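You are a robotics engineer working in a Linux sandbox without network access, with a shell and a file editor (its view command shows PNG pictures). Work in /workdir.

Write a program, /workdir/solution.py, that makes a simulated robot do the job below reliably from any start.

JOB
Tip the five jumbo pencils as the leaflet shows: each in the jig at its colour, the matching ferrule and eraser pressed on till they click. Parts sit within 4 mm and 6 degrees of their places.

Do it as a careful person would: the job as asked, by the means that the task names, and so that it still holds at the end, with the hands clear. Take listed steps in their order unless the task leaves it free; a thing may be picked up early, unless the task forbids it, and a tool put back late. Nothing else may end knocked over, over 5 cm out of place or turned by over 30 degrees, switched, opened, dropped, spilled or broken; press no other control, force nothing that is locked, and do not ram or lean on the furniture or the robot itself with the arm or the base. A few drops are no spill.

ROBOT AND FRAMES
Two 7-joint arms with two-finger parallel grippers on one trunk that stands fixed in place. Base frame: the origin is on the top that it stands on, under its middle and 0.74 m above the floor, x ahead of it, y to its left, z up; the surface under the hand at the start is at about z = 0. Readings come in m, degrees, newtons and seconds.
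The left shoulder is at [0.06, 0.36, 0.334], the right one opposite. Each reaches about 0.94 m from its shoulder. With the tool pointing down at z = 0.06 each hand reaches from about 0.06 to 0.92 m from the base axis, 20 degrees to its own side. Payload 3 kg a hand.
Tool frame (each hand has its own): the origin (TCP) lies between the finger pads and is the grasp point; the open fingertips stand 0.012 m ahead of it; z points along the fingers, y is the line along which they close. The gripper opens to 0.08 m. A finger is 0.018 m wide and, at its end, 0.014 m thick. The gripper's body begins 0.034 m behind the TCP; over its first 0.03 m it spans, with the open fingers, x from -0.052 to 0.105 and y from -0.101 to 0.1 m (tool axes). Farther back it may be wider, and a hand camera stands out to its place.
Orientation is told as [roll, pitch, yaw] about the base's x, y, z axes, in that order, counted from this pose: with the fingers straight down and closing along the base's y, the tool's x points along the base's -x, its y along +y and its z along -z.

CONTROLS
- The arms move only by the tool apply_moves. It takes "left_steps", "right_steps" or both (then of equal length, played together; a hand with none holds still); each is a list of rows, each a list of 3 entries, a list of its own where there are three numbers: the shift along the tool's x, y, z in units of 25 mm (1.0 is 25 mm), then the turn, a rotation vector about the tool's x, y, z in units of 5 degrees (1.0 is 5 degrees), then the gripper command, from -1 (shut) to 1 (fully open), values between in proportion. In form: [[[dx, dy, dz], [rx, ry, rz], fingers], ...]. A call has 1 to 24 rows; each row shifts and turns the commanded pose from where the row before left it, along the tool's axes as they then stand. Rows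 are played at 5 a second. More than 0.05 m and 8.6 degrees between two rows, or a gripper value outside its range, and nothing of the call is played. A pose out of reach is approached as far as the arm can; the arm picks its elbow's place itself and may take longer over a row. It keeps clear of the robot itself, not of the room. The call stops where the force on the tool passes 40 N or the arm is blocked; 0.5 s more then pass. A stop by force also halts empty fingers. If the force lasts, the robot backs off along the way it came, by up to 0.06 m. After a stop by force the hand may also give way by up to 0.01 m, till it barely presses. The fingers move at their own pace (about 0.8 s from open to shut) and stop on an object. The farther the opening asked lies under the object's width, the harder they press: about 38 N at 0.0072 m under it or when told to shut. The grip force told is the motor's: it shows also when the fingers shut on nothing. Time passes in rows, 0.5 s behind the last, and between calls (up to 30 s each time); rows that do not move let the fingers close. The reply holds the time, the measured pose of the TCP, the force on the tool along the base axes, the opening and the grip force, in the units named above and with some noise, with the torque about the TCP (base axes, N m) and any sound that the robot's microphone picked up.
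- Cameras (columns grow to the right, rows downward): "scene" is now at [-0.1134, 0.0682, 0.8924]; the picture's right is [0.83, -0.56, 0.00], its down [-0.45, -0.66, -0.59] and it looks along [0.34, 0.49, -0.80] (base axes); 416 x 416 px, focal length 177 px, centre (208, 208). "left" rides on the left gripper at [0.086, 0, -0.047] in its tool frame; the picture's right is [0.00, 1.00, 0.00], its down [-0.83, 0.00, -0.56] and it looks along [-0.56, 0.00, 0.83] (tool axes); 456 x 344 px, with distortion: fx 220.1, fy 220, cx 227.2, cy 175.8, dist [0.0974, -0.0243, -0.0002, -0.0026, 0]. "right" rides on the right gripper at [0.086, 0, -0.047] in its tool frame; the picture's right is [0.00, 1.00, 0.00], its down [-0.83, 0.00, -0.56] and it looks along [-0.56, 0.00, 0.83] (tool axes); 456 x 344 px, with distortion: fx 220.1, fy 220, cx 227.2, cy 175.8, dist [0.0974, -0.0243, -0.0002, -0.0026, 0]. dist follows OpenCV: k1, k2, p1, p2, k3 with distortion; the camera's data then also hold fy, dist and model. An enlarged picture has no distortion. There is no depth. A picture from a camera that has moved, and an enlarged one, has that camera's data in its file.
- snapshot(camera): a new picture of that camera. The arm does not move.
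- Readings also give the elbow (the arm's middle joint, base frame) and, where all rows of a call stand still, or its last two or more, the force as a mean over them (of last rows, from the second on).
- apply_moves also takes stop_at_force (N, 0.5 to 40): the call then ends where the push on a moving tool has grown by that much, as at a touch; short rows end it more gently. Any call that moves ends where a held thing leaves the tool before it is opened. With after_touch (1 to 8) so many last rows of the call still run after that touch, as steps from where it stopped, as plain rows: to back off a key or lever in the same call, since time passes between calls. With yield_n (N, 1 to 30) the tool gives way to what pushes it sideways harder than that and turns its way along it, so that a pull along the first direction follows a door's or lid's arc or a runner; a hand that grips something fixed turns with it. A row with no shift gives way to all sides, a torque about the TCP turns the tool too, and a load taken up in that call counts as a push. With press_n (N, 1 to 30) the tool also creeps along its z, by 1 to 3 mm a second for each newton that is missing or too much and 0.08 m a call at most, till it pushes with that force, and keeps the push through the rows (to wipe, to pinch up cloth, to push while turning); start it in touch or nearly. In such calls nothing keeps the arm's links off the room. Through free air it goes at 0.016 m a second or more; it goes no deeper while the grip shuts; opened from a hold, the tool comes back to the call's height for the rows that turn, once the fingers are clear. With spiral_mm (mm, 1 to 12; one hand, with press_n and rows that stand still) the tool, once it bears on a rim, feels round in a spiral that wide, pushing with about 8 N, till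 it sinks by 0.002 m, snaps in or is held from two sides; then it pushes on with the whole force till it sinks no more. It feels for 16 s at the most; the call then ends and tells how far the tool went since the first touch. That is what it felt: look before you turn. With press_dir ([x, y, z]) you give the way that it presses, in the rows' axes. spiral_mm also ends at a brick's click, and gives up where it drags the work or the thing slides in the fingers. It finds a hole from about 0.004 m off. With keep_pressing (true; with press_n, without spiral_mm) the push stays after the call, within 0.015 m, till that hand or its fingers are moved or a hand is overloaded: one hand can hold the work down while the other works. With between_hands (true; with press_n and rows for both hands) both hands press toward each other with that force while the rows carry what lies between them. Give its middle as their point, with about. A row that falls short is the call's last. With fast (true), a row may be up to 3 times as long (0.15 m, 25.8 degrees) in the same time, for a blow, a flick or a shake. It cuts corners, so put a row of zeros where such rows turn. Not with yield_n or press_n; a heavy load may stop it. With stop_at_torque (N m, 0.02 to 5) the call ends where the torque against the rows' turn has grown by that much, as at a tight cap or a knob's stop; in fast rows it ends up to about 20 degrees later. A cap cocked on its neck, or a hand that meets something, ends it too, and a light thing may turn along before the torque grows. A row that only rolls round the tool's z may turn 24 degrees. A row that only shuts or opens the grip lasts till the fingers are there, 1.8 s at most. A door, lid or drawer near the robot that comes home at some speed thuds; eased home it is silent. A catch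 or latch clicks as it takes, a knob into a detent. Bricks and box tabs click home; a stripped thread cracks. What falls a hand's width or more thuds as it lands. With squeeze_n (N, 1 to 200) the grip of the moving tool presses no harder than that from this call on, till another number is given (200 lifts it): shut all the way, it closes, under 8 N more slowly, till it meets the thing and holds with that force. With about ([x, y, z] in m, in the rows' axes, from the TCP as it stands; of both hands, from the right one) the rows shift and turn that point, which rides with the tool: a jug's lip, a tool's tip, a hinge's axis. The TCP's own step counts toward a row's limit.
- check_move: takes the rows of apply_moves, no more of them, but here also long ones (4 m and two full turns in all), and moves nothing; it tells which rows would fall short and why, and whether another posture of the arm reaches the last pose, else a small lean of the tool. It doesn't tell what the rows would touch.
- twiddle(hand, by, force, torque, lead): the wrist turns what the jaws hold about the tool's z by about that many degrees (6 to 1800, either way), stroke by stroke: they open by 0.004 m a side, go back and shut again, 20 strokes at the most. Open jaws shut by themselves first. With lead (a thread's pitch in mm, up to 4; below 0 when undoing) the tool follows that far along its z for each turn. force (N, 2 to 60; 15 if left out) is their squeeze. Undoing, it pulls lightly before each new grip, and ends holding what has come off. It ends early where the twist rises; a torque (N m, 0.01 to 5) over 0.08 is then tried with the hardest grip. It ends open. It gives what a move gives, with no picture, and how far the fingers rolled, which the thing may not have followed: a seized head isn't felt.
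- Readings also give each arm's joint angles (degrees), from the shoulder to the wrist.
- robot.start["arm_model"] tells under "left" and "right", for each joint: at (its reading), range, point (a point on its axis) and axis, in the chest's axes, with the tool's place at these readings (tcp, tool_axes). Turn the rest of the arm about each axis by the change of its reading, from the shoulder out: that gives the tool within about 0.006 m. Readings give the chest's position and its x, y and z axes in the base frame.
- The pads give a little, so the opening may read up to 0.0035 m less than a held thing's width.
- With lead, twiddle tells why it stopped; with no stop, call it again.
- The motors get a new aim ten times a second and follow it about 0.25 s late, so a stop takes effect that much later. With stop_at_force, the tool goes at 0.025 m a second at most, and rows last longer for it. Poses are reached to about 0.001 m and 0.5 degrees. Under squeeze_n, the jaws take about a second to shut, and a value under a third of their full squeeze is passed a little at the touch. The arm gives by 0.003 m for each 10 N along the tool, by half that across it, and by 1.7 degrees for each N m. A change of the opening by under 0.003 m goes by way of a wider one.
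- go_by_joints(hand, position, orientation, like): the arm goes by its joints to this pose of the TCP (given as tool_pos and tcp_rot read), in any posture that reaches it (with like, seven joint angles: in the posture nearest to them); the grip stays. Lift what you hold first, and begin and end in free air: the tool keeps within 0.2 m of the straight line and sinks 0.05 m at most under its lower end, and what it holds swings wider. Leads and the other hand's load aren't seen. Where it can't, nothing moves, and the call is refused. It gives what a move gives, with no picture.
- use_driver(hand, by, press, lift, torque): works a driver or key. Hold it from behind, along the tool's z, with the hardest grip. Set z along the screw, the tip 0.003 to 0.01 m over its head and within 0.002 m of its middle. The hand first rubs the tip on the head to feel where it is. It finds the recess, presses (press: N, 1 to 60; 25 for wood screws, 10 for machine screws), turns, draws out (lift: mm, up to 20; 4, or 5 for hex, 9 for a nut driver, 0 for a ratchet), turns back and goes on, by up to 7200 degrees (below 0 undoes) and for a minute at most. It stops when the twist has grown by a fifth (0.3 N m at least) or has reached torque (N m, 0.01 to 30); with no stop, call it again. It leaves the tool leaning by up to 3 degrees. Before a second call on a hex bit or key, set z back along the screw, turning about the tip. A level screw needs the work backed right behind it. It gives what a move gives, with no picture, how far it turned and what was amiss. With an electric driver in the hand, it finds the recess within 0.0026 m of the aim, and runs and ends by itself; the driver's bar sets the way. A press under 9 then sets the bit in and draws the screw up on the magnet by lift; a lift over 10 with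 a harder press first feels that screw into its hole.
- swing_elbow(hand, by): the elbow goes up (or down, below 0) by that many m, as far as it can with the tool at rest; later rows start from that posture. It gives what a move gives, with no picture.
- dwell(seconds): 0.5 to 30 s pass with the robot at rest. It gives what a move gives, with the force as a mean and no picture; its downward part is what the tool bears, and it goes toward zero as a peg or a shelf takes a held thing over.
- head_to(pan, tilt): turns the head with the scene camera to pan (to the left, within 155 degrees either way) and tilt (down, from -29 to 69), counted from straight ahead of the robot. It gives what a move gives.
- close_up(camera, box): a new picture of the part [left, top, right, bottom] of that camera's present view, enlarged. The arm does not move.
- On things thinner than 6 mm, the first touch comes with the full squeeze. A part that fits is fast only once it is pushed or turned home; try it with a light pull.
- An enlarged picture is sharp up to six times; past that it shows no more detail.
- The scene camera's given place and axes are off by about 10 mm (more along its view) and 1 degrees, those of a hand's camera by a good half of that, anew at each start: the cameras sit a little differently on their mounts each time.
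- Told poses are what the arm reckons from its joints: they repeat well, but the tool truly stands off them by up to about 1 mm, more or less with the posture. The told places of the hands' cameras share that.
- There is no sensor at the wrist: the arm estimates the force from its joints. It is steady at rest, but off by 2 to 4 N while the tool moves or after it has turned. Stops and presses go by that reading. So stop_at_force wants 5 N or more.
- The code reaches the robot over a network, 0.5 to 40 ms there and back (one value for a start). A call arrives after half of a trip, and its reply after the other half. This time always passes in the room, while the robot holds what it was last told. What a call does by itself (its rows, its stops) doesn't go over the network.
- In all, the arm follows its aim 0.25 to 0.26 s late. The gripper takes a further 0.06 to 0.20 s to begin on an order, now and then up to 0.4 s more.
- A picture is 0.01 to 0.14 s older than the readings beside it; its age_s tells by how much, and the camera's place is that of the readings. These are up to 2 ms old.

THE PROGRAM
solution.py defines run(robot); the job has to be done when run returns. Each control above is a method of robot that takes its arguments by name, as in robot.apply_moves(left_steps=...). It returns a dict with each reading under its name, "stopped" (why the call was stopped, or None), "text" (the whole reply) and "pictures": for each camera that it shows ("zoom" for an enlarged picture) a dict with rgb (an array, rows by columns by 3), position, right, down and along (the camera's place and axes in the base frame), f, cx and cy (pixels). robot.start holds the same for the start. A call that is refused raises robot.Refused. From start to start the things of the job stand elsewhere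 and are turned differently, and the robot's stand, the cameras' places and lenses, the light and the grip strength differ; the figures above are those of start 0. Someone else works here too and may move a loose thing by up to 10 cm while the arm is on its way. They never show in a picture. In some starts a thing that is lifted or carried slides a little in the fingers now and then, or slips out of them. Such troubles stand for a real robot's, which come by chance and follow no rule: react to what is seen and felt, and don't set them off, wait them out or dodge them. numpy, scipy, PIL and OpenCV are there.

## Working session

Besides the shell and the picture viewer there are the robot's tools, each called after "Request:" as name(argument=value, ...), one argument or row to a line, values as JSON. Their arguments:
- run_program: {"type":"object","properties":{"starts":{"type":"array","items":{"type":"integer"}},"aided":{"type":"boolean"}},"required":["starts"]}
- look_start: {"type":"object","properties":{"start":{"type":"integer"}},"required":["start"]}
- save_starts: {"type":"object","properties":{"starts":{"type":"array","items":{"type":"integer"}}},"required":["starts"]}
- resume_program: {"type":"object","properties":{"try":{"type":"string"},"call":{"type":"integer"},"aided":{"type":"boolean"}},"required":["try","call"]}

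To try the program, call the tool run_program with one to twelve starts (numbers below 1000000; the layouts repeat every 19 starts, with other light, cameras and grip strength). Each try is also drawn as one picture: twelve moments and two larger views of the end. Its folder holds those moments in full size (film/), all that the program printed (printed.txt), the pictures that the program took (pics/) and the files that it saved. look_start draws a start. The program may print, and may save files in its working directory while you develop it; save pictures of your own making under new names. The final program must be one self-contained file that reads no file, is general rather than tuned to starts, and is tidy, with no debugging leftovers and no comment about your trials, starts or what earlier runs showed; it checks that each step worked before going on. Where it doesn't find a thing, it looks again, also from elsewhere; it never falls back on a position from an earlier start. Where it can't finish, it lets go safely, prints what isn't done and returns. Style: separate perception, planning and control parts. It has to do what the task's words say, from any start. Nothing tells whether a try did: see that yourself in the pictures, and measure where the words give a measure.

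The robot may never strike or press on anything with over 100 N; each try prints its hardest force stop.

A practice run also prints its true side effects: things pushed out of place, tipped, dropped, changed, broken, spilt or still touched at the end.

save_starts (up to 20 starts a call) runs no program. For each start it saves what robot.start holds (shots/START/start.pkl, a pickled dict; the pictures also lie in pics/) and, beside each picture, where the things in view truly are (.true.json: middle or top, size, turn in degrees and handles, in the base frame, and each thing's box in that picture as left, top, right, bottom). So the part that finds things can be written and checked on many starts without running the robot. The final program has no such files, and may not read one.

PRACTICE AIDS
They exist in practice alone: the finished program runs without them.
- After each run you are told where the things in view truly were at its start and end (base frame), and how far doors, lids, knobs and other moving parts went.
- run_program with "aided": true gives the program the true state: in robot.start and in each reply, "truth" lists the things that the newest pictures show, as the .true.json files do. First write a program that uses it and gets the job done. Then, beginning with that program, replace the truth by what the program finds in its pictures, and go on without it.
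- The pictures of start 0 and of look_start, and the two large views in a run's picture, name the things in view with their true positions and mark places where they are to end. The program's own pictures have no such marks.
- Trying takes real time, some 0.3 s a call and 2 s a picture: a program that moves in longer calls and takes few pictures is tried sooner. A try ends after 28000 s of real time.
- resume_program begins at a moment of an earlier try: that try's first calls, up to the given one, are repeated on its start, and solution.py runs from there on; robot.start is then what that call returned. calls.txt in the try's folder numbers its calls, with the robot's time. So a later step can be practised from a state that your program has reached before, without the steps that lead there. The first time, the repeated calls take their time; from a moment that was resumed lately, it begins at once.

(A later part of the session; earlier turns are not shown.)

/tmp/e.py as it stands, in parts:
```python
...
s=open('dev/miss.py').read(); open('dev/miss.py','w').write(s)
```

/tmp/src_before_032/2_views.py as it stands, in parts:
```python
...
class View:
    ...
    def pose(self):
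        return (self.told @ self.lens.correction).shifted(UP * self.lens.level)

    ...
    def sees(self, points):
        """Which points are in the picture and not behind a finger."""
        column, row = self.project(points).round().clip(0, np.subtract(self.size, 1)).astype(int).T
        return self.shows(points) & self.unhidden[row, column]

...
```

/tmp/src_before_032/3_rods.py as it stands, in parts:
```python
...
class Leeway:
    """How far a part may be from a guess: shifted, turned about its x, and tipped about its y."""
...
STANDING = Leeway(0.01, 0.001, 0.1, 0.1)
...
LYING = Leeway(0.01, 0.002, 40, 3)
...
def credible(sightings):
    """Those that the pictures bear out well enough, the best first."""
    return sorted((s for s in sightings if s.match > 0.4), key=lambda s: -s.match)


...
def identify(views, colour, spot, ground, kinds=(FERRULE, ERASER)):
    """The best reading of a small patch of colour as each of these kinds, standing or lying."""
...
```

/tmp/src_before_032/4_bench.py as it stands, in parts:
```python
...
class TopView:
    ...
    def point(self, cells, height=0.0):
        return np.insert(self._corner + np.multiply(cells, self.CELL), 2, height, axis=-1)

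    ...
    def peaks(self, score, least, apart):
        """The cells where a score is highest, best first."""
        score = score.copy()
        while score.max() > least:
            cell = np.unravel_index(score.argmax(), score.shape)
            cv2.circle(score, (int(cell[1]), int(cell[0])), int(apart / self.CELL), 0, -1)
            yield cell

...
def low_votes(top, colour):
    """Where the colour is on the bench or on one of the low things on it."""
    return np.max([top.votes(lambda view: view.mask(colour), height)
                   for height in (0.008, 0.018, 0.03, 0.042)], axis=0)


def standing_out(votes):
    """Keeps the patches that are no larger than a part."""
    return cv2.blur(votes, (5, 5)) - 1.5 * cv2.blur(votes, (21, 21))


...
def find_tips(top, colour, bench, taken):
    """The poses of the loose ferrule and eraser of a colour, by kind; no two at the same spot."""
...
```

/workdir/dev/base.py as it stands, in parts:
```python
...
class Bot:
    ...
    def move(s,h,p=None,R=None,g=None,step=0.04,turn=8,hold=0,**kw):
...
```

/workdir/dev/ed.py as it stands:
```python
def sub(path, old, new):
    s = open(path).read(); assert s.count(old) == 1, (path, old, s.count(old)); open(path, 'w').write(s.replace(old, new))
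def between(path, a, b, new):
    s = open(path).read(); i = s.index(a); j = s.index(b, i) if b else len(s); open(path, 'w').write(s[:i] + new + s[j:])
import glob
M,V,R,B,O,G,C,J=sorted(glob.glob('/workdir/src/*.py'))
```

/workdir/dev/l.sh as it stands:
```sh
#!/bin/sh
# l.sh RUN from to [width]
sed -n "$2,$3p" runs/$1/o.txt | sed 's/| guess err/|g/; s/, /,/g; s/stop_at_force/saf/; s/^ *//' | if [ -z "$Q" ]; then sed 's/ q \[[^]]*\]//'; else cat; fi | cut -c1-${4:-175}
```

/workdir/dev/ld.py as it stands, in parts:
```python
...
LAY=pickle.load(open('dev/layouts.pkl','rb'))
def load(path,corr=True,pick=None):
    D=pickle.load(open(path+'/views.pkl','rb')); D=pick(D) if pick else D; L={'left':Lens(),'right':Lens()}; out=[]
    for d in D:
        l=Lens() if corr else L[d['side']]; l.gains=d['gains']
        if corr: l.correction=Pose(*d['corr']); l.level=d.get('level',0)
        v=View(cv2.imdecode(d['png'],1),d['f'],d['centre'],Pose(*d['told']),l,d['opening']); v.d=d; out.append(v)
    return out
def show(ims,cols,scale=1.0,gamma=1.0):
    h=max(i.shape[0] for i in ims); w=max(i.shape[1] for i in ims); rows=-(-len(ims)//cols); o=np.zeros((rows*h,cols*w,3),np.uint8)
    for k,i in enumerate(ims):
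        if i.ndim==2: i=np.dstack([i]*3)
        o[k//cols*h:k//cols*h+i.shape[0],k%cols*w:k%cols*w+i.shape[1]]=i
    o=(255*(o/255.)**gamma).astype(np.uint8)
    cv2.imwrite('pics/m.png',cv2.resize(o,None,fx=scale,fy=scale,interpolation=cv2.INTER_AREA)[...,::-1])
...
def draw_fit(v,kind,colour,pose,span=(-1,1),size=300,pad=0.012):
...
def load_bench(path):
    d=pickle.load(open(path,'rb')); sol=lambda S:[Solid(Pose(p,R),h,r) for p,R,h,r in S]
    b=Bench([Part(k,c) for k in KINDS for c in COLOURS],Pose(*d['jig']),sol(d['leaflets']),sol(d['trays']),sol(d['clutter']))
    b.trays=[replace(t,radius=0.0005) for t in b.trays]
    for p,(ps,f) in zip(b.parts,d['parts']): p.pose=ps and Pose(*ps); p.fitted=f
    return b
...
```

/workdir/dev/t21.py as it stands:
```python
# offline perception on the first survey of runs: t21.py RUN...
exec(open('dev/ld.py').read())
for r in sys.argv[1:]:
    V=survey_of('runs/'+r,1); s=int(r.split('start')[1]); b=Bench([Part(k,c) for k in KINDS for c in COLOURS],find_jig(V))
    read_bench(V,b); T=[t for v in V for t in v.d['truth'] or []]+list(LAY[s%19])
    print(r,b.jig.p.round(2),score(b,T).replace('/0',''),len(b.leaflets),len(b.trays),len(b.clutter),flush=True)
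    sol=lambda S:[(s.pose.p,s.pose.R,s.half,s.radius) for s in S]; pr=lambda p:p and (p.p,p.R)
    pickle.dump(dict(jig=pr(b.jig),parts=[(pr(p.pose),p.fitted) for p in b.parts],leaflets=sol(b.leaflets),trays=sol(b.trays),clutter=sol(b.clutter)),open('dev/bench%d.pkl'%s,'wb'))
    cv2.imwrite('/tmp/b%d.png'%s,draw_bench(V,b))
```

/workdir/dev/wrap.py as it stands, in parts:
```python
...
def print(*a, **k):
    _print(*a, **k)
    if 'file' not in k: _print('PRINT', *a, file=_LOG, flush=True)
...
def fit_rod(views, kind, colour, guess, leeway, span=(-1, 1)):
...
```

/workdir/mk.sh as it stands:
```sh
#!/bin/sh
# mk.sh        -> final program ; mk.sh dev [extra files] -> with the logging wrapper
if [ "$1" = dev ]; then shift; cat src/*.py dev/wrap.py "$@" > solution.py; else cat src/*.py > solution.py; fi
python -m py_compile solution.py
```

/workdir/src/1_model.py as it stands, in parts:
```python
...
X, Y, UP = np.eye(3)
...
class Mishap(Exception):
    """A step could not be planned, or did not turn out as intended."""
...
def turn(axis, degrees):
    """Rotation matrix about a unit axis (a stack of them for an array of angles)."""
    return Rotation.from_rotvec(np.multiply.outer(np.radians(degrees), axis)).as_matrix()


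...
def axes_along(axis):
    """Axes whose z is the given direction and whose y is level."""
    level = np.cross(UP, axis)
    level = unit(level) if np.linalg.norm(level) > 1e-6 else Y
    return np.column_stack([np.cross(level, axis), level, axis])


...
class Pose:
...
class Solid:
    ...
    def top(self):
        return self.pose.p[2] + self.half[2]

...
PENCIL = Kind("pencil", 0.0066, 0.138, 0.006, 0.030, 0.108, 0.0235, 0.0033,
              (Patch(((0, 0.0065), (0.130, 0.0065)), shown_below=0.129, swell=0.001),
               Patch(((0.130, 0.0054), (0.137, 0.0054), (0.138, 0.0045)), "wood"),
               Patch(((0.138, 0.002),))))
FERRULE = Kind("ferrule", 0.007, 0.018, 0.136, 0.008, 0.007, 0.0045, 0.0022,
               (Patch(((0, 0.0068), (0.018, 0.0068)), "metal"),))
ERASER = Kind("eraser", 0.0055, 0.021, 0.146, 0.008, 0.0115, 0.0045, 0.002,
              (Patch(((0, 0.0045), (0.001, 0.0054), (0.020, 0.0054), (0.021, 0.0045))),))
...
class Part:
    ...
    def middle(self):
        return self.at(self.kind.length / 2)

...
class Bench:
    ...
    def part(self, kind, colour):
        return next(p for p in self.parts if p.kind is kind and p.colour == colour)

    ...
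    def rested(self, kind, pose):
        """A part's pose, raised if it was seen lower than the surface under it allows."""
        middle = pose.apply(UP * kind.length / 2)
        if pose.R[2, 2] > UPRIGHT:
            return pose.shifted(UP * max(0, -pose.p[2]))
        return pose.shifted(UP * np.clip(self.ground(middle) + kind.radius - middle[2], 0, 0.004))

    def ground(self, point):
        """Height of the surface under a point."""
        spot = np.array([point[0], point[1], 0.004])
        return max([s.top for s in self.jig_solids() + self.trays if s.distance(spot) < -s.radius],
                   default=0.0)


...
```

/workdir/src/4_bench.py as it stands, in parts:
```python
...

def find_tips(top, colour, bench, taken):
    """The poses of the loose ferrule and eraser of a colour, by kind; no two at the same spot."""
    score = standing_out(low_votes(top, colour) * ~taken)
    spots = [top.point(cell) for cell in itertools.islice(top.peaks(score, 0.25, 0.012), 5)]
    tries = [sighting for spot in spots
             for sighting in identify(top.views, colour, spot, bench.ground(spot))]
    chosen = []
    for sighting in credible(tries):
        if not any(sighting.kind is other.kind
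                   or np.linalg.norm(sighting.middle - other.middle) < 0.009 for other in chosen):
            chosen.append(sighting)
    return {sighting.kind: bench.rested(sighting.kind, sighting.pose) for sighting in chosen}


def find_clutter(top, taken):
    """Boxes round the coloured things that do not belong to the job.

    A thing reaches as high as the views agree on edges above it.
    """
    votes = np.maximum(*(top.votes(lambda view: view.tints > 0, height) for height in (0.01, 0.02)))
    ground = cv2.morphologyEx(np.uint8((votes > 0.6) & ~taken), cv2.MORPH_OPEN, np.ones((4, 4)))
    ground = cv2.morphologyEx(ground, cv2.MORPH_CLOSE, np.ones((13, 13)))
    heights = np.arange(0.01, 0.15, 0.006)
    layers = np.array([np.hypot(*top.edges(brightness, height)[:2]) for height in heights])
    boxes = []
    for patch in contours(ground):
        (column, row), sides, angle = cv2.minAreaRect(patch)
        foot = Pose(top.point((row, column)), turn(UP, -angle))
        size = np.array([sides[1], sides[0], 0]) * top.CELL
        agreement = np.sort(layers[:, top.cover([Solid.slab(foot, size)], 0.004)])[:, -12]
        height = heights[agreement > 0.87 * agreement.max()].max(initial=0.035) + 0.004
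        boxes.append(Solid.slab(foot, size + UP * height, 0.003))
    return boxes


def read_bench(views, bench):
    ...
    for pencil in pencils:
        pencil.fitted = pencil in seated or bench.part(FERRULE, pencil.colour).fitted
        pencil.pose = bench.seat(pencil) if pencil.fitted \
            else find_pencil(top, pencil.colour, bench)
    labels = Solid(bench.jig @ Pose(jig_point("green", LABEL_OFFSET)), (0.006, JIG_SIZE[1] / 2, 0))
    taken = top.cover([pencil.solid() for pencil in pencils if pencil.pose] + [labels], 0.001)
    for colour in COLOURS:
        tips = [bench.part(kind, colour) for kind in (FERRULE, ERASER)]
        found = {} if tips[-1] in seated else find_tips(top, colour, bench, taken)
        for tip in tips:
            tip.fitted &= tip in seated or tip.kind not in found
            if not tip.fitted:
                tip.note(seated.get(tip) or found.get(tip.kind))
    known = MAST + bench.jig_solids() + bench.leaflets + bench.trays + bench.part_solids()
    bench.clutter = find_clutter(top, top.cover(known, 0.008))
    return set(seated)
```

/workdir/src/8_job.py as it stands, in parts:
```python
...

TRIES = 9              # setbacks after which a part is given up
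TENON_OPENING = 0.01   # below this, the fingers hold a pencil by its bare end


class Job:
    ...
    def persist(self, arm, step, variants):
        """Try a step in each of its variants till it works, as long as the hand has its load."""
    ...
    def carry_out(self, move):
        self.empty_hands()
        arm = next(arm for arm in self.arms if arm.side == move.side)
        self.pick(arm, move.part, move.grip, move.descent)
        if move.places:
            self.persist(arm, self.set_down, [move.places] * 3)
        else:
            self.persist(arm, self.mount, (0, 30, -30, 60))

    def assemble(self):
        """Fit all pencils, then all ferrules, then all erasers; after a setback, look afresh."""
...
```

```bash
cd /workdir && cat src/3_rods.py; sed -n 1,135p src/2_views.py
```

```text
# --- The parts, found by laying their outlines over the pictures

@dataclass(frozen=True)
class Leeway:
    """How far a part may be from a guess: shifted, turned about its x, and tipped about its y."""
    across: float
    up: float
    swing: float
    tip: float
    reach: float = 0.006   # how far from the guessed outline an edge is looked for


STANDING = Leeway(0.01, 0.001, 0.1, 0.1)
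LEANING = Leeway(0.01, 0.001, 1.5, 1.5)
LYING = Leeway(0.01, 0.002, 40, 3)
SEATED = Leeway(0.003, 0.002, 0.3, 0.3)
MATE = Leeway(0.0015, 0.0007, 0.3, 0.3, reach=0.0035)
HELD = Leeway(0.0015, 0.003, 0.3, 3)


@dataclass
class Sighting:
    kind: Kind
    pose: Pose
    match: float   # the share of its outline that the pictures bear out

    @property
    def middle(self):
        return self.pose.apply(UP * self.kind.length / 2)


@dataclass
class Edge:
    """The outline of a patch in one view, and how far outside it the picture has its edge."""
    view: View
    patch: Patch
    points: np.ndarray
    normals: np.ndarray
    offsets: np.ndarray

    def shifts(self, pose, others):
        """How far the outline moves outward from one pose of the rod to each of the others."""
        points = np.array([each.apply(self.points) for each in (pose, *others)])
        pixels = self.view.project(points)
        outward = ((pixels[1:] - pixels[0]) * self.normals).sum(2)
        return (outward * self.view.depth(points[0]) / self.view.f).T


def credible(sightings):
    """Those that the pictures bear out well enough, the best first."""
    return sorted((s for s in sightings if s.match > 0.4), key=lambda s: -s.match)


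def outline_points(view, patch, pose, span):
    """Points along a patch's outline in a view (in the rod's frame), and the outline's normals."""
    around = turn(UP, np.arange(0, 360, 10)) @ X
    rims = np.vstack([around * radius + UP * height for height, radius in patch.circles])
    pixels = view.project(pose.apply(rims))
    hull = cv2.convexHull(np.float32(pixels), returnPoints=False)[:, 0]
    hull = np.r_[hull, hull[0]]
    sides = np.diff(pixels[hull], axis=0)
    way = np.r_[0, np.cumsum(np.linalg.norm(sides, axis=1))]
    marks = np.arange(0.1, way[-1], 0.001 * view.f / view.depth(pose.apply(rims)).mean())
    points = np.column_stack([np.interp(marks, way, values) for values in rims[hull].T])
    along = sides[np.searchsorted(way, marks) - 1]
    wanted = (span[0] <= points[:, 2]) & (points[:, 2] <= min(span[1], patch.shown_below)) \
        & view.sees(pose.apply(points))
    return points[wanted], unit(along[wanted, ::-1] * (1, -1))


def edge_offsets(view, colour, points, normals, reach):
    """How far beyond each outline point its colour ends; NaN if that is not within reach."""
    steps = np.arange(-reach, reach, 0.0001)
    per_metre = normals * (view.f / view.depth(points))[:, None]
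    probes = np.float32(view.project(points)[:, None] + steps[:, None] * per_metre[:, None])
    last = np.cumsum(view.has(colour, probes) - 0.2, axis=1).argmax(1)
    shades = np.sqrt(view.sample(probes) + 0.05)
    change = np.linalg.norm(np.gradient(cv2.blur(shades, (3, 1)), axis=1), axis=2)
    sharpest = (change * np.exp(-((steps - steps[last, None] - 0.0003) / 0.0015) ** 4)).argmax(1)
    return np.where((last > 0) & (last < len(steps) - 1), steps[sharpest], np.nan)


def find_edges(views, kind, colour, pose, span, reach):
    for view, patch in itertools.product(views, kind.patches):
        ends = pose.apply(np.outer((0, kind.length), UP))
        if view.depth(ends).min() > 0.02 and view.shows(np.linspace(*ends, 5)).any():
            points, normals = outline_points(view, patch, pose, span)
            if len(points):
                yield Edge(view, patch, points, normals, edge_offsets(
                    view, patch.tint(colour, pose.p[2]), pose.apply(points), normals, reach))


def robust_step(slopes, offsets, values):
    """The change of values, each expected within one of zero, that best explains the offsets."""
    slopes, offsets = slopes[np.isfinite(offsets)] / 0.001, offsets[np.isfinite(offsets)] / 0.001
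    weights = np.ones(len(offsets))
    for _ in range(10):
        step = np.linalg.solve(slopes.T * weights @ slopes + np.eye(len(values)),
                               slopes.T * weights @ offsets - values)
        weights = (1 + (3 * (slopes @ step - offsets)) ** 2) ** -0.7
    return step


def fit_rod(views, kind, colour, guess, leeway, span=(-1, 1)):
    """Move a part's outline from a guess onto the pictures; span limits the length that counts."""
    pivot = UP * min(kind.bare + 0.01, kind.length / 2 if leeway.swing > 5 else 1)
    scale = np.array([leeway.across, leeway.across, leeway.up, leeway.swing, leeway.tip])

    def pose_at(values):
        change = values * scale
        axes = guess.R @ Rotation.from_rotvec([*change[3:], 0], degrees=True).as_matrix()
        return Pose(guess.apply(pivot) + change[:3] - axes @ pivot, axes)

    best = np.zeros(5)
    for share in (1, 0.8, 0.6, 0.4):
        pose = pose_at(best)
        edges = list(find_edges(views, kind, colour, pose, span, max(leeway.reach * share, 0.003)))
        if not edges:
            return Sighting(kind, guess, 0.0)
        nudged = [pose_at(best + nudge) for nudge in 0.01 * np.eye(5)]
        slopes = np.vstack([edge.shifts(pose, nudged) / 0.01 for edge in edges])
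        swells = np.repeat(np.diag([edge.patch.swell for edge in edges]),
                           [len(edge.points) for edge in edges], axis=0)
        offsets = np.concatenate([edge.offsets for edge in edges])
        step = robust_step(np.c_[slopes, swells], offsets, np.pad(best, (0, len(edges))))
        best = best + step[:5]
    misses = np.nan_to_num(slopes @ step[:5] - offsets, nan=1.0)
    return Sighting(kind, pose_at(best), np.exp(-(misses / 0.0012) ** 2).mean())


def pencil_slide(view, pose):
    """How far a held pencil has slid out from this pose, going by where its bare wood begins."""
    wood_begins = PENCIL.patches[1].circles[0][0]
    sight = unit(view.pose.p - pose.apply(UP * wood_begins)) @ pose.R
    slides = np.arange(0.0225, 0, -0.0002)
    near_side = turn(UP, [-15, 0, 15]) @ unit(sight * (1, 1, 0)) * 0.006
    points = pose.apply(np.outer(wood_begins - slides, UP) + near_side[:, None])
    wood = view.has("wood", view.project(points)).mean(0)
    unbroken = np.convolve(wood, np.ones(15) / 15, "valid") > 0.9
    return slides[unbroken.argmax()] if unbroken.any() and abs(sight[2]) < 0.8 else 0.0


def identify(views, colour, spot, ground, kinds=(FERRULE, ERASER)):
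    """The best reading of a small patch of colour as each of these kinds, standing or lying."""
    foot = np.r_[spot[:2], ground]
    standing = replace(STANDING, up=0.004) if ground else STANDING
    for kind in kinds:
        tries = [fit_rod(views, kind, colour, Pose(foot), standing)]
        for axis in turn(UP, [0, 45, 90, 135]) @ X:
            guess = Pose(foot + UP * kind.radius - axis * kind.length / 2, axes_along(axis))
            tries.append(fit_rod(views, kind, colour, guess, LYING))
        yield max(tries, key=lambda sighting: sighting.match)


# ======================================================================================
# Perception: pictures, and what can be told from them
# ======================================================================================

# First and last hue, and least saturation.
TINTS = {"red": (335, 14, 0.42), "wood": (14, 42, 0.3), "brass": (24, 68, 0.45),
         "yellow": (24, 68, 0.45), "green": (85, 175, 0.26), "blue": (195, 248, 0.28),
         "purple": (252, 325, 0.27)}


@dataclass
class Lens:
    """What has been learnt of a hand camera."""
    gains: np.ndarray = None               # undo its colour cast
    correction: Pose = Pose(np.zeros(3))   # how it sits on its mount
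    level: float = 0.0                     # how much higher it is than its arm reckons


@dataclass(eq=False)
class View:
    """An undistorted picture of a hand camera."""
    rgb: np.ndarray
    f: float
    centre: np.ndarray
    told: Pose
    lens: Lens
    opening: float

    @property
    def pose(self):
        return (self.told @ self.lens.correction).shifted(UP * self.lens.level)

    @property
    def tool(self):
        return (self.told @ CAMERA_MOUNT.inverse()).shifted(UP * self.lens.level)

    @property
    def size(self):
        return self.rgb.shape[1::-1]

    def depth(self, points):
        return self.pose.inverse().apply(points)[..., 2]

    def project(self, points):
        local = self.pose.inverse().apply(points)
        return self.centre + self.f * local[..., :2] / np.maximum(local[..., 2:], 1e-3)

    def shows(self, points):
        pixels = self.project(points)
        return ((pixels > 1) & (pixels < np.subtract(self.size, 2))).all(-1)

    def sees(self, points):
        """Which points are in the picture and not behind a finger."""
        column, row = self.project(points).round().clip(0, np.subtract(self.size, 1)).astype(int).T
        return self.shows(points) & self.unhidden[row, column]

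    def on_level(self, pixels, height):
        """Where the rays through these pixels meet a level plane."""
        slopes = (np.asarray(pixels) - self.centre) / self.f
        rays = np.insert(slopes, 2, 1, axis=-1) @ self.pose.R.T
        return self.pose.p + rays * (height - self.pose.p[2]) / rays[..., 2:]

    def _smoothed(self, rgb):
        return cv2.GaussianBlur(rgb * np.float32(self.lens.gains / 255), (0, 0), 0.7)

    def sample(self, pixels):
        """The colours at a two-dimensional grid of pixels."""
        left, top = np.clip(pixels.min((0, 1)).astype(int) - 6, 0, np.subtract(self.size, 1))
        right, bottom = np.maximum(pixels.max((0, 1)).astype(int) + 7, 1)
        return cv2.remap(self._smoothed(self.rgb[top:bottom, left:right]),
                         np.float32(pixels - (left, top)), None, cv2.INTER_CUBIC,
                         borderMode=cv2.BORDER_REPLICATE).clip(0)

    @cached_property
    def brightness(self):
        return np.float16(np.log(self._smoothed(self.rgb).max(2) + 0.05))

    @cached_property
    def tints(self):
        """For each pixel, a bit for each of the tints that it has."""
        hue, saturation, value = cv2.split(cv2.cvtColor(self._smoothed(self.rgb),
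                                                        cv2.COLOR_RGB2HSV))
        golden = hue + 50 * saturation > 72
        bits = np.zeros(hue.shape, np.uint8)
        for bit, (name, (first, last, least)) in enumerate(TINTS.items()):
            mask = ((hue - first) % 360 < (last - first) % 360) & (saturation > least) \
                & (saturation * value > 0.06 * least) \
                & {"yellow": golden, "wood": ~golden & (saturation < 0.89)}.get(name, True)
            mask = cv2.medianBlur(np.uint8(mask), 3)
            bits |= cv2.morphologyEx(mask, cv2.MORPH_CLOSE, np.ones((5, 5))) << bit
        return bits

    def mask(self, tint):
        return self.tints & (1 << list(TINTS).index(tint)) > 0

    def has(self, tint, pixels):
        """Which of a two-dimensional grid of pixels have that tint."""
        mask = self.mask(tint).view(np.uint8)
        return cv2.remap(mask, np.float32(pixels), None, cv2.INTER_NEAREST)

    @cached_property
    def unhidden(self):
        """The pixels that the hand's own fingers do not cover."""
        free = np.ones(self.rgb.shape[:2], np.uint8)
        for side in (-1, 1):
            pixels = self.project(self.tool.apply(finger_points(self.opening) * (1, side, 1)))
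            hull = cv2.convexHull(pixels.astype(np.int32))
            cv2.fillConvexPoly(free, hull, 0)
            cv2.polylines(free, [hull], True, 0, 1 + int(0.4 * self.opening * self.f))
        return free.astype(bool)

    def blank(self, corners):
        """From now on, count what lies within the outline of these corners as hidden."""
        hull = cv2.convexHull(self.project(corners).astype(np.int32))
        self.unhidden = cv2.fillConvexPoly(np.uint8(self.unhidden), hull, 0).astype(bool)


def grey_balance(rgb):
    """Gains that turn the bench, which fills most of a wide picture, to neutral grey."""
    pixels = cv2.blur(rgb.astype(np.float32), (5, 5)).reshape(-1, 3) + 1
    return np.median(pixels[:, 1:2] / pixels, axis=0)


def stitch(wide, tiles, scale):
    """One large view from a wide picture and enlarged tiles of it, each with its own exposure."""
    rgb = cv2.resize(wide.rgb, None, fx=scale, fy=scale)
    whole = replace(wide, rgb=rgb, f=wide.f * scale, centre=(wide.centre + 0.5) * scale - 0.5)
    rough = rgb.copy()
    for tile in tiles:
        corners = np.float32([(0, 0), (1, 0), (1, 1), (0, 1)]) * np.float32(tile.size)
        placed = np.float32(whole.project(tile.on_level(corners, 0)))
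        onto = cv2.getPerspectiveTransform(corners, placed)
        sharp = cv2.warpPerspective(tile.rgb, onto, whole.size)
```

```bash
cd /workdir && cat dev/t31.py; cat > dev/t33.py <<'EOF'
exec(open('dev/ld.py').read())
r=sys.argv[1]; col=sys.argv[2]
V=load('runs/'+r,True,lambda D:[d for d in D if d['tag']=='survey'][:9])
b=load_bench('runs/%s/bench1.pkl'%r); s=int(r.split('start')[1])
print([(t['name'][:3],t['centre']) for t in LAY[s%19] if t['name'] in('ferrule','eraser plug')])
ims=[]
for kind in (FERRULE,ERASER):
    p=b.part(kind,col); spot=p.middle
    print(kind.name,spot.round(3),b.ground(spot),[(x.kind.name,x.middle.round(4).tolist(),round(x.match,2),round(x.pose.R[2,2],1)) for x in identify(V,col,spot,b.ground(spot))])
    ims+=[draw_fit(v,kind,col,p.pose,size=200) for v in V if v.sees(spot[None]).all()][:6]
show(ims,6,1,0.8)
EOF
rm -f pics/m.png; python dev/t33.py 035_start79 yellow
python - <<'EOF'
import glob,re,collections,numpy as np
O=collections.defaultdict(list)
for f in glob.glob('/workdir/runs/02[0-9]*/o.txt')+glob.glob('/workdir/runs/03*/o.txt'):
    L=open(f).read().split('\n'); kind=None
    for i,l in enumerate(L):
        if l.startswith('PLAN'): kind=l.split()[2]+('-askew' if 'askew' in l else '')
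        if 'edge off' in l and kind:
            m=re.search(r'F \[[^]]*\] ([\d.]+)',L[i+1])
            if m: O[kind].append(float(m.group(1)))
            kind=None
for k,v in O.items(): v=np.sort(v)*1000; print(k,len(v),v[:6].round(1),np.median(v),v[-6:].round(1))
EOF
```

```text
# re-read all surveys of runs; compare with truth: t31.py RUN...
exec(open('dev/ld.py').read())
import os
for r in sys.argv[1:]:
    D=pickle.load(open('runs/'+r+'/views.pkl','rb')); D=[d for d in D if d['tag']=='survey']; calls=sorted({d['call'] for d in D})
    for n,c in enumerate(calls,1):
        if not os.path.exists('runs/%s/bench%d.pkl'%(r,n)) or n>7: continue
        V=[]
        for d in D:
            if d['call']==c:
                l=Lens(d['gains'],Pose(*d['corr']),d.get('level',0)); v=View(cv2.imdecode(d['png'],1),d['f'],d['centre'],Pose(*d['told']),l,d['opening']); v.d=d; V.append(v)
        old=load_bench('runs/%s/bench%d.pkl'%(r,n)); b=Bench([Part(k,c) for k in KINDS for c in COLOURS],old.jig)
        t=time.time(); seated=read_bench(V,b); T=[t for v in V for t in v.d['truth'] or []]; out=[]
        for p,o in zip(b.parts,old.parts):
            e=lambda p:'MISSING' if p.pose is None else str(p.middle.round(2))+'L'*(not p.upright)
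            if p.pose is None or o.pose is None or np.linalg.norm(p.middle-o.middle)>0.005 or p.upright!=o.upright: out.append('%s%s %s (was %s)'%(p.colour[0],p.kind.name[0],e(p),e(o)))
        print(r,n,'seated',len(seated),'L%d T%d C%d/%d'%(len(b.leaflets)//2,len(b.trays),len(b.clutter),len(old.clutter)),'%ds'%(time.time()-t) if 0 else '','; '.join(out),flush=True)
        sol=lambda S:[(s.pose.p,s.pose.R,s.half,s.radius) for s in S]; pr=lambda p:p and (p.p,p.R)
        pickle.dump(dict(jig=pr(b.jig),parts=[(pr(p.pose),o.fitted) for p,o in zip(b.parts,old.parts)],leaflets=sol(b.leaflets),trays=sol(b.trays),clutter=sol(b.clutter)),open('/tmp/%s_%d.pkl'%(r,n),'wb'))
[('fer', [0.253, -0.231, 0.009]), ('era', [0.382, -0.218, 0.011]), ('fer', [0.593, -0.122, 0.009]), ('fer', [0.35, -0.106, 0.009]), ('fer', [0.199, -0.242, 0.009]), ('era', [0.416, 0.009, 0.011]), ('fer', [0.227, -0.109, 0.017]), ('era', [0.37, -0.033, 0.011]), ('era', [0.169, 0.049, 0.011]), ('era', [0.094, -0.115, 0.019])]
ferrule [ 0.095 -0.114  0.016] 0.012 [('ferrule', [0.0946, -0.1145, 0.0157], np.float64(0.44), np.float64(1.0)), ('eraser', [0.0948, -0.1144, 0.0177], np.float64(0.74), np.float64(1.0))]
eraser [ 0.595 -0.121  0.01 ] 0.0 [('ferrule', [0.5946, -0.1213, 0.0087], np.float64(0.72), np.float64(1.0)), ('eraser', [0.5947, -0.1215, 0.0103], np.float64(0.75), np.float64(1.0))]
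ferrule 227 [ 9.7  9.7 12.2 12.4 12.5 12.5] 12.8 [13.1 13.2 13.2 13.3 13.3 13.3]
eraser 207 [8.7 9.  9.  9.1 9.1 9.1] 9.6 [ 9.9  9.9  9.9 10.  10.  10.1]
pencil 207 [11.1 11.2 11.2 11.3 11.3 11.3] 12.6 [13.3 13.3 13.3 13.3 13.3 13.3]
ferrule-askew 4 [12.6 17.4 17.6 21.4] 17.5 [12.6 17.4 17.6 21.4]
eraser-askew 1 [9.6] 9.6 [9.6]
```

View /workdir/pics/m.png

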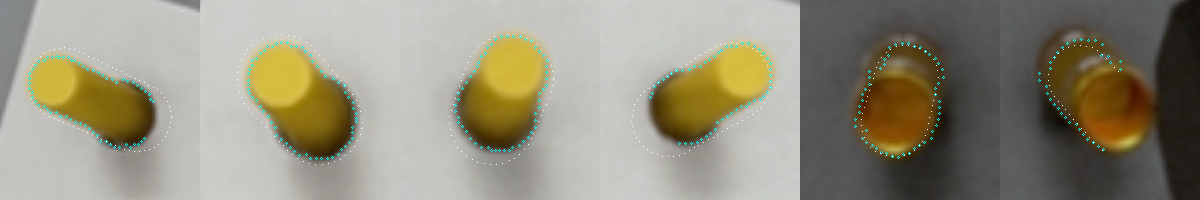

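```bash
cd /workdir && python - <<'EOF'
exec(open('dev/ed.py').read())
between(B,'def find_tips(','def find_clutter','''def find_tips(top, colour, kinds, bench, taken):
    """The poses of the loose tips of a colour, by kind, that best explain the views together."""
    score = standing_out(low_votes(top, colour) * ~taken)
    spots = [top.point(cell) for cell in itertools.islice(top.peaks(score, 0.25, 0.012), 5)]
    tries = credible(identify(top.views, kind, colour, spot, bench.ground(spot))
                     for spot in spots for kind in kinds)
    pairs = [(a, b) for a, b in itertools.combinations(tries, 2)
             if a.kind is not b.kind and np.linalg.norm(a.middle - b.middle) > 0.009]
    chosen = max([tries[:1], *pairs], key=lambda some: sum(s.match - LEAST_MATCH for s in some))
    return {sighting.kind: bench.rested(sighting.kind, sighting.pose) for sighting in chosen}


''')
sub(B,'''        found = {} if tips[-1] in seated else find_tips(top, colour, bench, taken)
''','''        found = find_tips(top, colour, [t.kind for t in tips if t not in seated], bench, taken)
''')
between(R,'def identify(',None,'''def identify(views, kind, colour, spot, ground):
    """The best reading of a small patch of colour as a tip of this kind, standing or lying."""
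    foot = np.r_[spot[:2], ground]
    standing = replace(STANDING, up=0.004) if ground else STANDING
    tries = [fit_rod(views, kind, colour, Pose(foot), standing)]
    for axis in turn(UP, [0, 45, 90, 135]) @ X:
        guess = Pose(foot + UP * kind.radius - axis * kind.length / 2, axes_along(axis))
        tries.append(fit_rod(views, kind, colour, guess, LYING))
    return max(tries, key=lambda sighting: sighting.match)
''')
sub(R,'if s.match > 0.4)','if s.match > LEAST_MATCH)')
sub(R,'''HELD = Leeway(0.0015, 0.003, 0.3, 3)
''','''HELD = Leeway(0.0015, 0.003, 0.3, 3)
LEAST_MATCH = 0.4
''')
sub(J,'''TRIES = 9              # setbacks after which a part is given up
TENON_OPENING = 0.01   # below this, the fingers hold a pencil by its bare end
''','''TRIES = 9                 # setbacks after which a part is given up
TENON_OPENING = 0.01      # below this, the fingers hold a pencil by its bare end
ERASER_OPENING = 0.0112   # below this, a tip in the fingers is an eraser; above it, a ferrule
''')
sub(J,'''        else:
            self.persist(arm, self.mount, (0, 30, -30, 60))
''','''        elif move.part.kind in (PENCIL, ERASER if arm.opening < ERASER_OPENING else FERRULE):
            self.persist(arm, self.mount, (0, 30, -30, 60))
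        else:
            raise Mishap(f"what looked like the {move.part} does not feel like it")
''')
EOF
grep -n "identify(" src/*.py dev/t21.py; ./mk.sh; python dev/t31.py 035_start79 035_start77 035_start80 & 
dev/l.sh 035_start76 345 400 140 | sed 's/ *| guess//' | uniq; wait
```

```text
src/3_rods.py:146:def identify(views, kind, colour, spot, ground):
src/4_bench.py:138:    tries = credible(identify(top.views, kind, colour, spot, bench.ground(spot))
#438 ap l 507.2 [0.1694,0.6926,0.3138] [0.1,38.0,119.9] F [0.0,-2.1,3.2] 0.0261   
fit v48 n1 purple pencil  match 0.40 moved [0.4,-0.1,0.3] 
#441 ap l 509.6 [0.1697,0.6933,0.1612] [0.1,38.0,120.0] F [-0.6,-1.5,3.2] 0.0261   
#442 ap l 510.6 [0.1779,0.73,0.161] [-0.2,38.0,120.1] F [0.0,-1.6,2.6] 0.0261   
fit v49 n1 purple pencil  match 0.37 moved [-0.1,-0.4,-0.2] 
fit v49 n2 purple pencil  match 0.39 moved [-0.3,-0.0,0.1] 
#444 ap l 512.0 [0.1343,0.7046,0.1615] [0.3,38.0,120.0] F [0.2,-1.6,1.5] 0.0261   
fit v50 n1 purple pencil  match 0.69 moved [0.1,0.1,0.1] 
fit v50 n3 purple pencil  match 0.49 moved [0.1,0.1,0.1] 
#446 ap l 513.2 [0.1691,0.6931,0.1605] [-0.2,37.9,119.7] F [-0.9,-0.5,2.8] 0.0261   
#447 ap l 515.9 [0.1691,0.6932,0.1323] [-0.2,37.9,119.7] F [1.5,0.3,0.2] 0.0261 {'saf': 9}  
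edge off [-0.4,-0.0,1.4] was [-0.4,-0.1,29.6]
#448 ap l 517.6 [0.1689,0.6934,0.1317] [-0.2,37.9,119.7] F [1.0,0.3,-0.1] 0.0122   
#449 ap l 519.5 [0.1692,0.6936,0.1614] [-0.2,38.0,119.7] F [0.1,-1.6,0.5] 0.0122 {'saf': 20}  
#450 ap l 521.8 [0.1698,0.6924,0.3137] [-0.2,38.0,119.7] F [0.9,-1.4,-0.5] 0.0122   
fit v51 n1 purple pencil HELD match 0.63 moved [-0.4,0.3,-0.2] 
> mount left cpu 118
#452 go l 524.0 [0.2681,0.5831,0.3168] [2.0,35.5,74.9] F [0.2,-1.0,-1.0] 0.0122 {'dq': 1.7}  
#453 go l 526.0 [0.306,0.471,0.3198] [2.2,35.9,28.3] F [-0.5,0.5,-3.1] 0.0122 {'dq': 0.6}  
#454 go l 528.0 [0.3076,0.3721,0.315] [-0.2,38.3,-19.9] F [-0.3,0.2,-3.3] 0.0122 {'dq': 0.9}  
#455 ap l 528.7 [0.3077,0.3722,0.315] [-0.2,38.3,-19.9] F [-0.4,-0.1,-3.3] 0.0122   
#457 ap l 530.8 [0.3066,0.3734,0.1904] [0.3,38.5,-20.0] F [-0.7,-0.2,-4.0] 0.0122   
fit v52 n1 purple pencil HELD match 0.91 moved [0.3,0.2,0.1] 
#459 ap l 531.8 [0.3072,0.3725,0.1902] [0.0,38.1,-20.2] F [-0.7,-0.4,-4.1] 0.0122   
#460 ap l 534.3 [0.3068,0.3727,0.1659] [0.0,38.1,-20.2] F [0.6,0.0,-0.2] 0.0122 {'saf': 9}  
#461 ap l 536.8 [0.3083,0.3729,0.1552] [0.0,38.1,-20.2] F [0.6,0.9,1.4] 0.0093 {'saf': 7} stopped in row 10 (left hand): the force on the to
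#462 ap l 537.8 [0.3077,0.3728,0.1609] [0.0,38.1,-20.2] F [-1.5,-1.9,0.7] 0.0093 {'saf': 20}  
#463 ap l 539.7 [0.3104,0.3719,0.155] [0.0,38.1,-20.2] F [0.7,2.1,0.2] 0.0093 {'saf': 7} stopped in row 7 (left hand): the force on the tool
#464 ap l 540.6 [0.3104,0.3718,0.1613] [0.0,38.1,-20.2] F [0.9,-1.4,-0.7] 0.0093 {'saf': 20}  
#465 ap l 542.7 [0.3048,0.3743,0.1549] [0.0,38.1,-20.2] F [-0.8,0.0,0.8] 0.0093 {'saf': 7} stopped in row 8 (left hand): the force on the to
#466 ap l 543.6 [0.3037,0.3742,0.161] [0.0,38.1,-20.2] F [0.0,-0.3,-2.1] 0.0093 {'saf': 20}  
#467 ap l 545.5 [0.3088,0.376,0.1551] [-0.1,38.1,-20.2] F [0.1,-0.4,3.4] 0.0093 {'saf': 7} stopped in row 7 (left hand): the force on the to
#468 ap l 546.4 [0.3084,0.3759,0.161] [0.0,38.1,-20.2] F [-1.1,0.2,-1.4] 0.0093 {'saf': 20}  
#469 ap l 548.5 [0.3066,0.3704,0.1551] [0.1,38.1,-20.2] F [1.3,-0.1,2.4] 0.0093 {'saf': 7} stopped in row 8 (left hand): the force on the to
#470 ap l 549.4 [0.3058,0.3698,0.1609] [0.1,38.1,-20.2] F [-0.3,1.0,-1.2] 0.0093 {'saf': 20}  
#471 ap l 550.8 [0.3131,0.3712,0.1603] [-0.1,38.1,-20.3] F [-1.5,0.5,-0.7] 0.0093 {'saf': 7} stopped in row 4 (left hand): the force on the 
#472 ap l 551.7 [0.3134,0.3708,0.1671] [0.0,38.1,-20.2] F [0.1,0.9,0.8] 0.0093 {'saf': 20}  
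#473 ap l 554.8 [0.3027,0.3746,0.1552] [0.1,38.1,-20.1] F [0.4,-0.9,-0.2] 0.0093 {'saf': 7} stopped in row 11 (left hand): the force on the 
#474 ap l 555.7 [0.3011,0.3752,0.1606] [0.0,38.1,-20.2] F [0.1,0.4,-2.2] 0.0093 {'saf': 20}  
!! MISHAP in mount the purple pencil did not go home
#475 ap l 557.6 [0.3015,0.3746,0.191] [0.0,38.1,-20.2] F [0.8,0.6,-0.7] 0.0093 {'saf': 20}  
#476 ap l 559.7 [0.3073,0.3728,0.3152] [-0.2,38.2,-19.9] F [0.7,0.4,0.7] 0.0093   
PRINT Trying again: the purple pencil did not go home
> mount left cpu 118
#477 go l 561.2 [0.3058,0.3702,0.3148] [-0.1,38.0,-59.8] F [1.2,-1.0,-0.5] 0.0093 {'dq': 0.3}  
#478 ap l 561.9 [0.3058,0.3702,0.3147] [-0.1,38.1,-59.9] F [0.9,-1.5,-0.7] 0.0093   
#480 ap l 564.0 [0.3062,0.3715,0.1897] [0.0,37.8,-60.2] F [0.2,0.5,-0.9] 0.0093   
fit v53 n1 purple pencil HELD match 0.96 moved [-2.5,0.2,-2.1] 
#482 ap l 565.2 [0.3064,0.3708,0.2124] [-0.1,40.8,-60.0] F [0.4,-1.4,-0.9] 0.0093   
#483 ap l 567.7 [0.3065,0.3703,0.1865] [-0.1,40.8,-60.0] F [0.6,2.5,-0.4] 0.0093 {'saf': 9}  
#484 ap l 572.9 [0.3068,0.3707,0.155] [-0.1,40.8,-60.0] F [-0.2,-2.1,0.2] 0.0093 {'saf': 7} stopped in row 24 (left hand): the force on the 
#485 ap l 574.4 [0.3068,0.3707,0.155] [-0.1,40.8,-60.0] F [-0.2,-2.3,-0.3] 0.0264   
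#486 ap l 576.3 [0.3067,0.3707,0.185] [0.0,40.7,-60.0] F [0.3,1.0,-0.1] 0.0264 {'saf': 20}  
fit v54 n1 purple pencil  match 0.94 moved [0.5,0.1,0.5] 
035_start79 1 seated 0 L2 T2 C6/6  yf [ 0.59 -0.12  0.01] (was [ 0.09 -0.11  0.02]); ye [ 0.09 -0.11  0.02] (was [ 0.59 -0.12  0.01])
035_start79 2 seated 6 L2 T2 C7/7  
035_start79 3 seated 11 L2 T2 C7/7  
035_start79 4 seated 15 L2 T2 C7/7  
035_start77 1 seated 0 L2 T2 C7/7  
035_start77 2 seated 10 L2 T2 C7/7  
035_start77 3 seated 10 L2 T2 C7/7  
035_start77 4 seated 12 L2 T2 C7/7  
035_start77 5 seated 13 L2 T2 C7/7  
035_start77 6 seated 13 L2 T2 C7/7  
035_start77 7 seated 15 L2 T2 C7/7  
035_start80 1 seated 0 L2 T2 C7/7  
035_start80 2 seated 9 L2 T2 C7/7  
035_start80 3 seated 9 L2 T2 C7/7  
035_start80 4 seated 12 L2 T2 C7/7  
035_start80 5 seated 15 L2 T2 C7/7  
```

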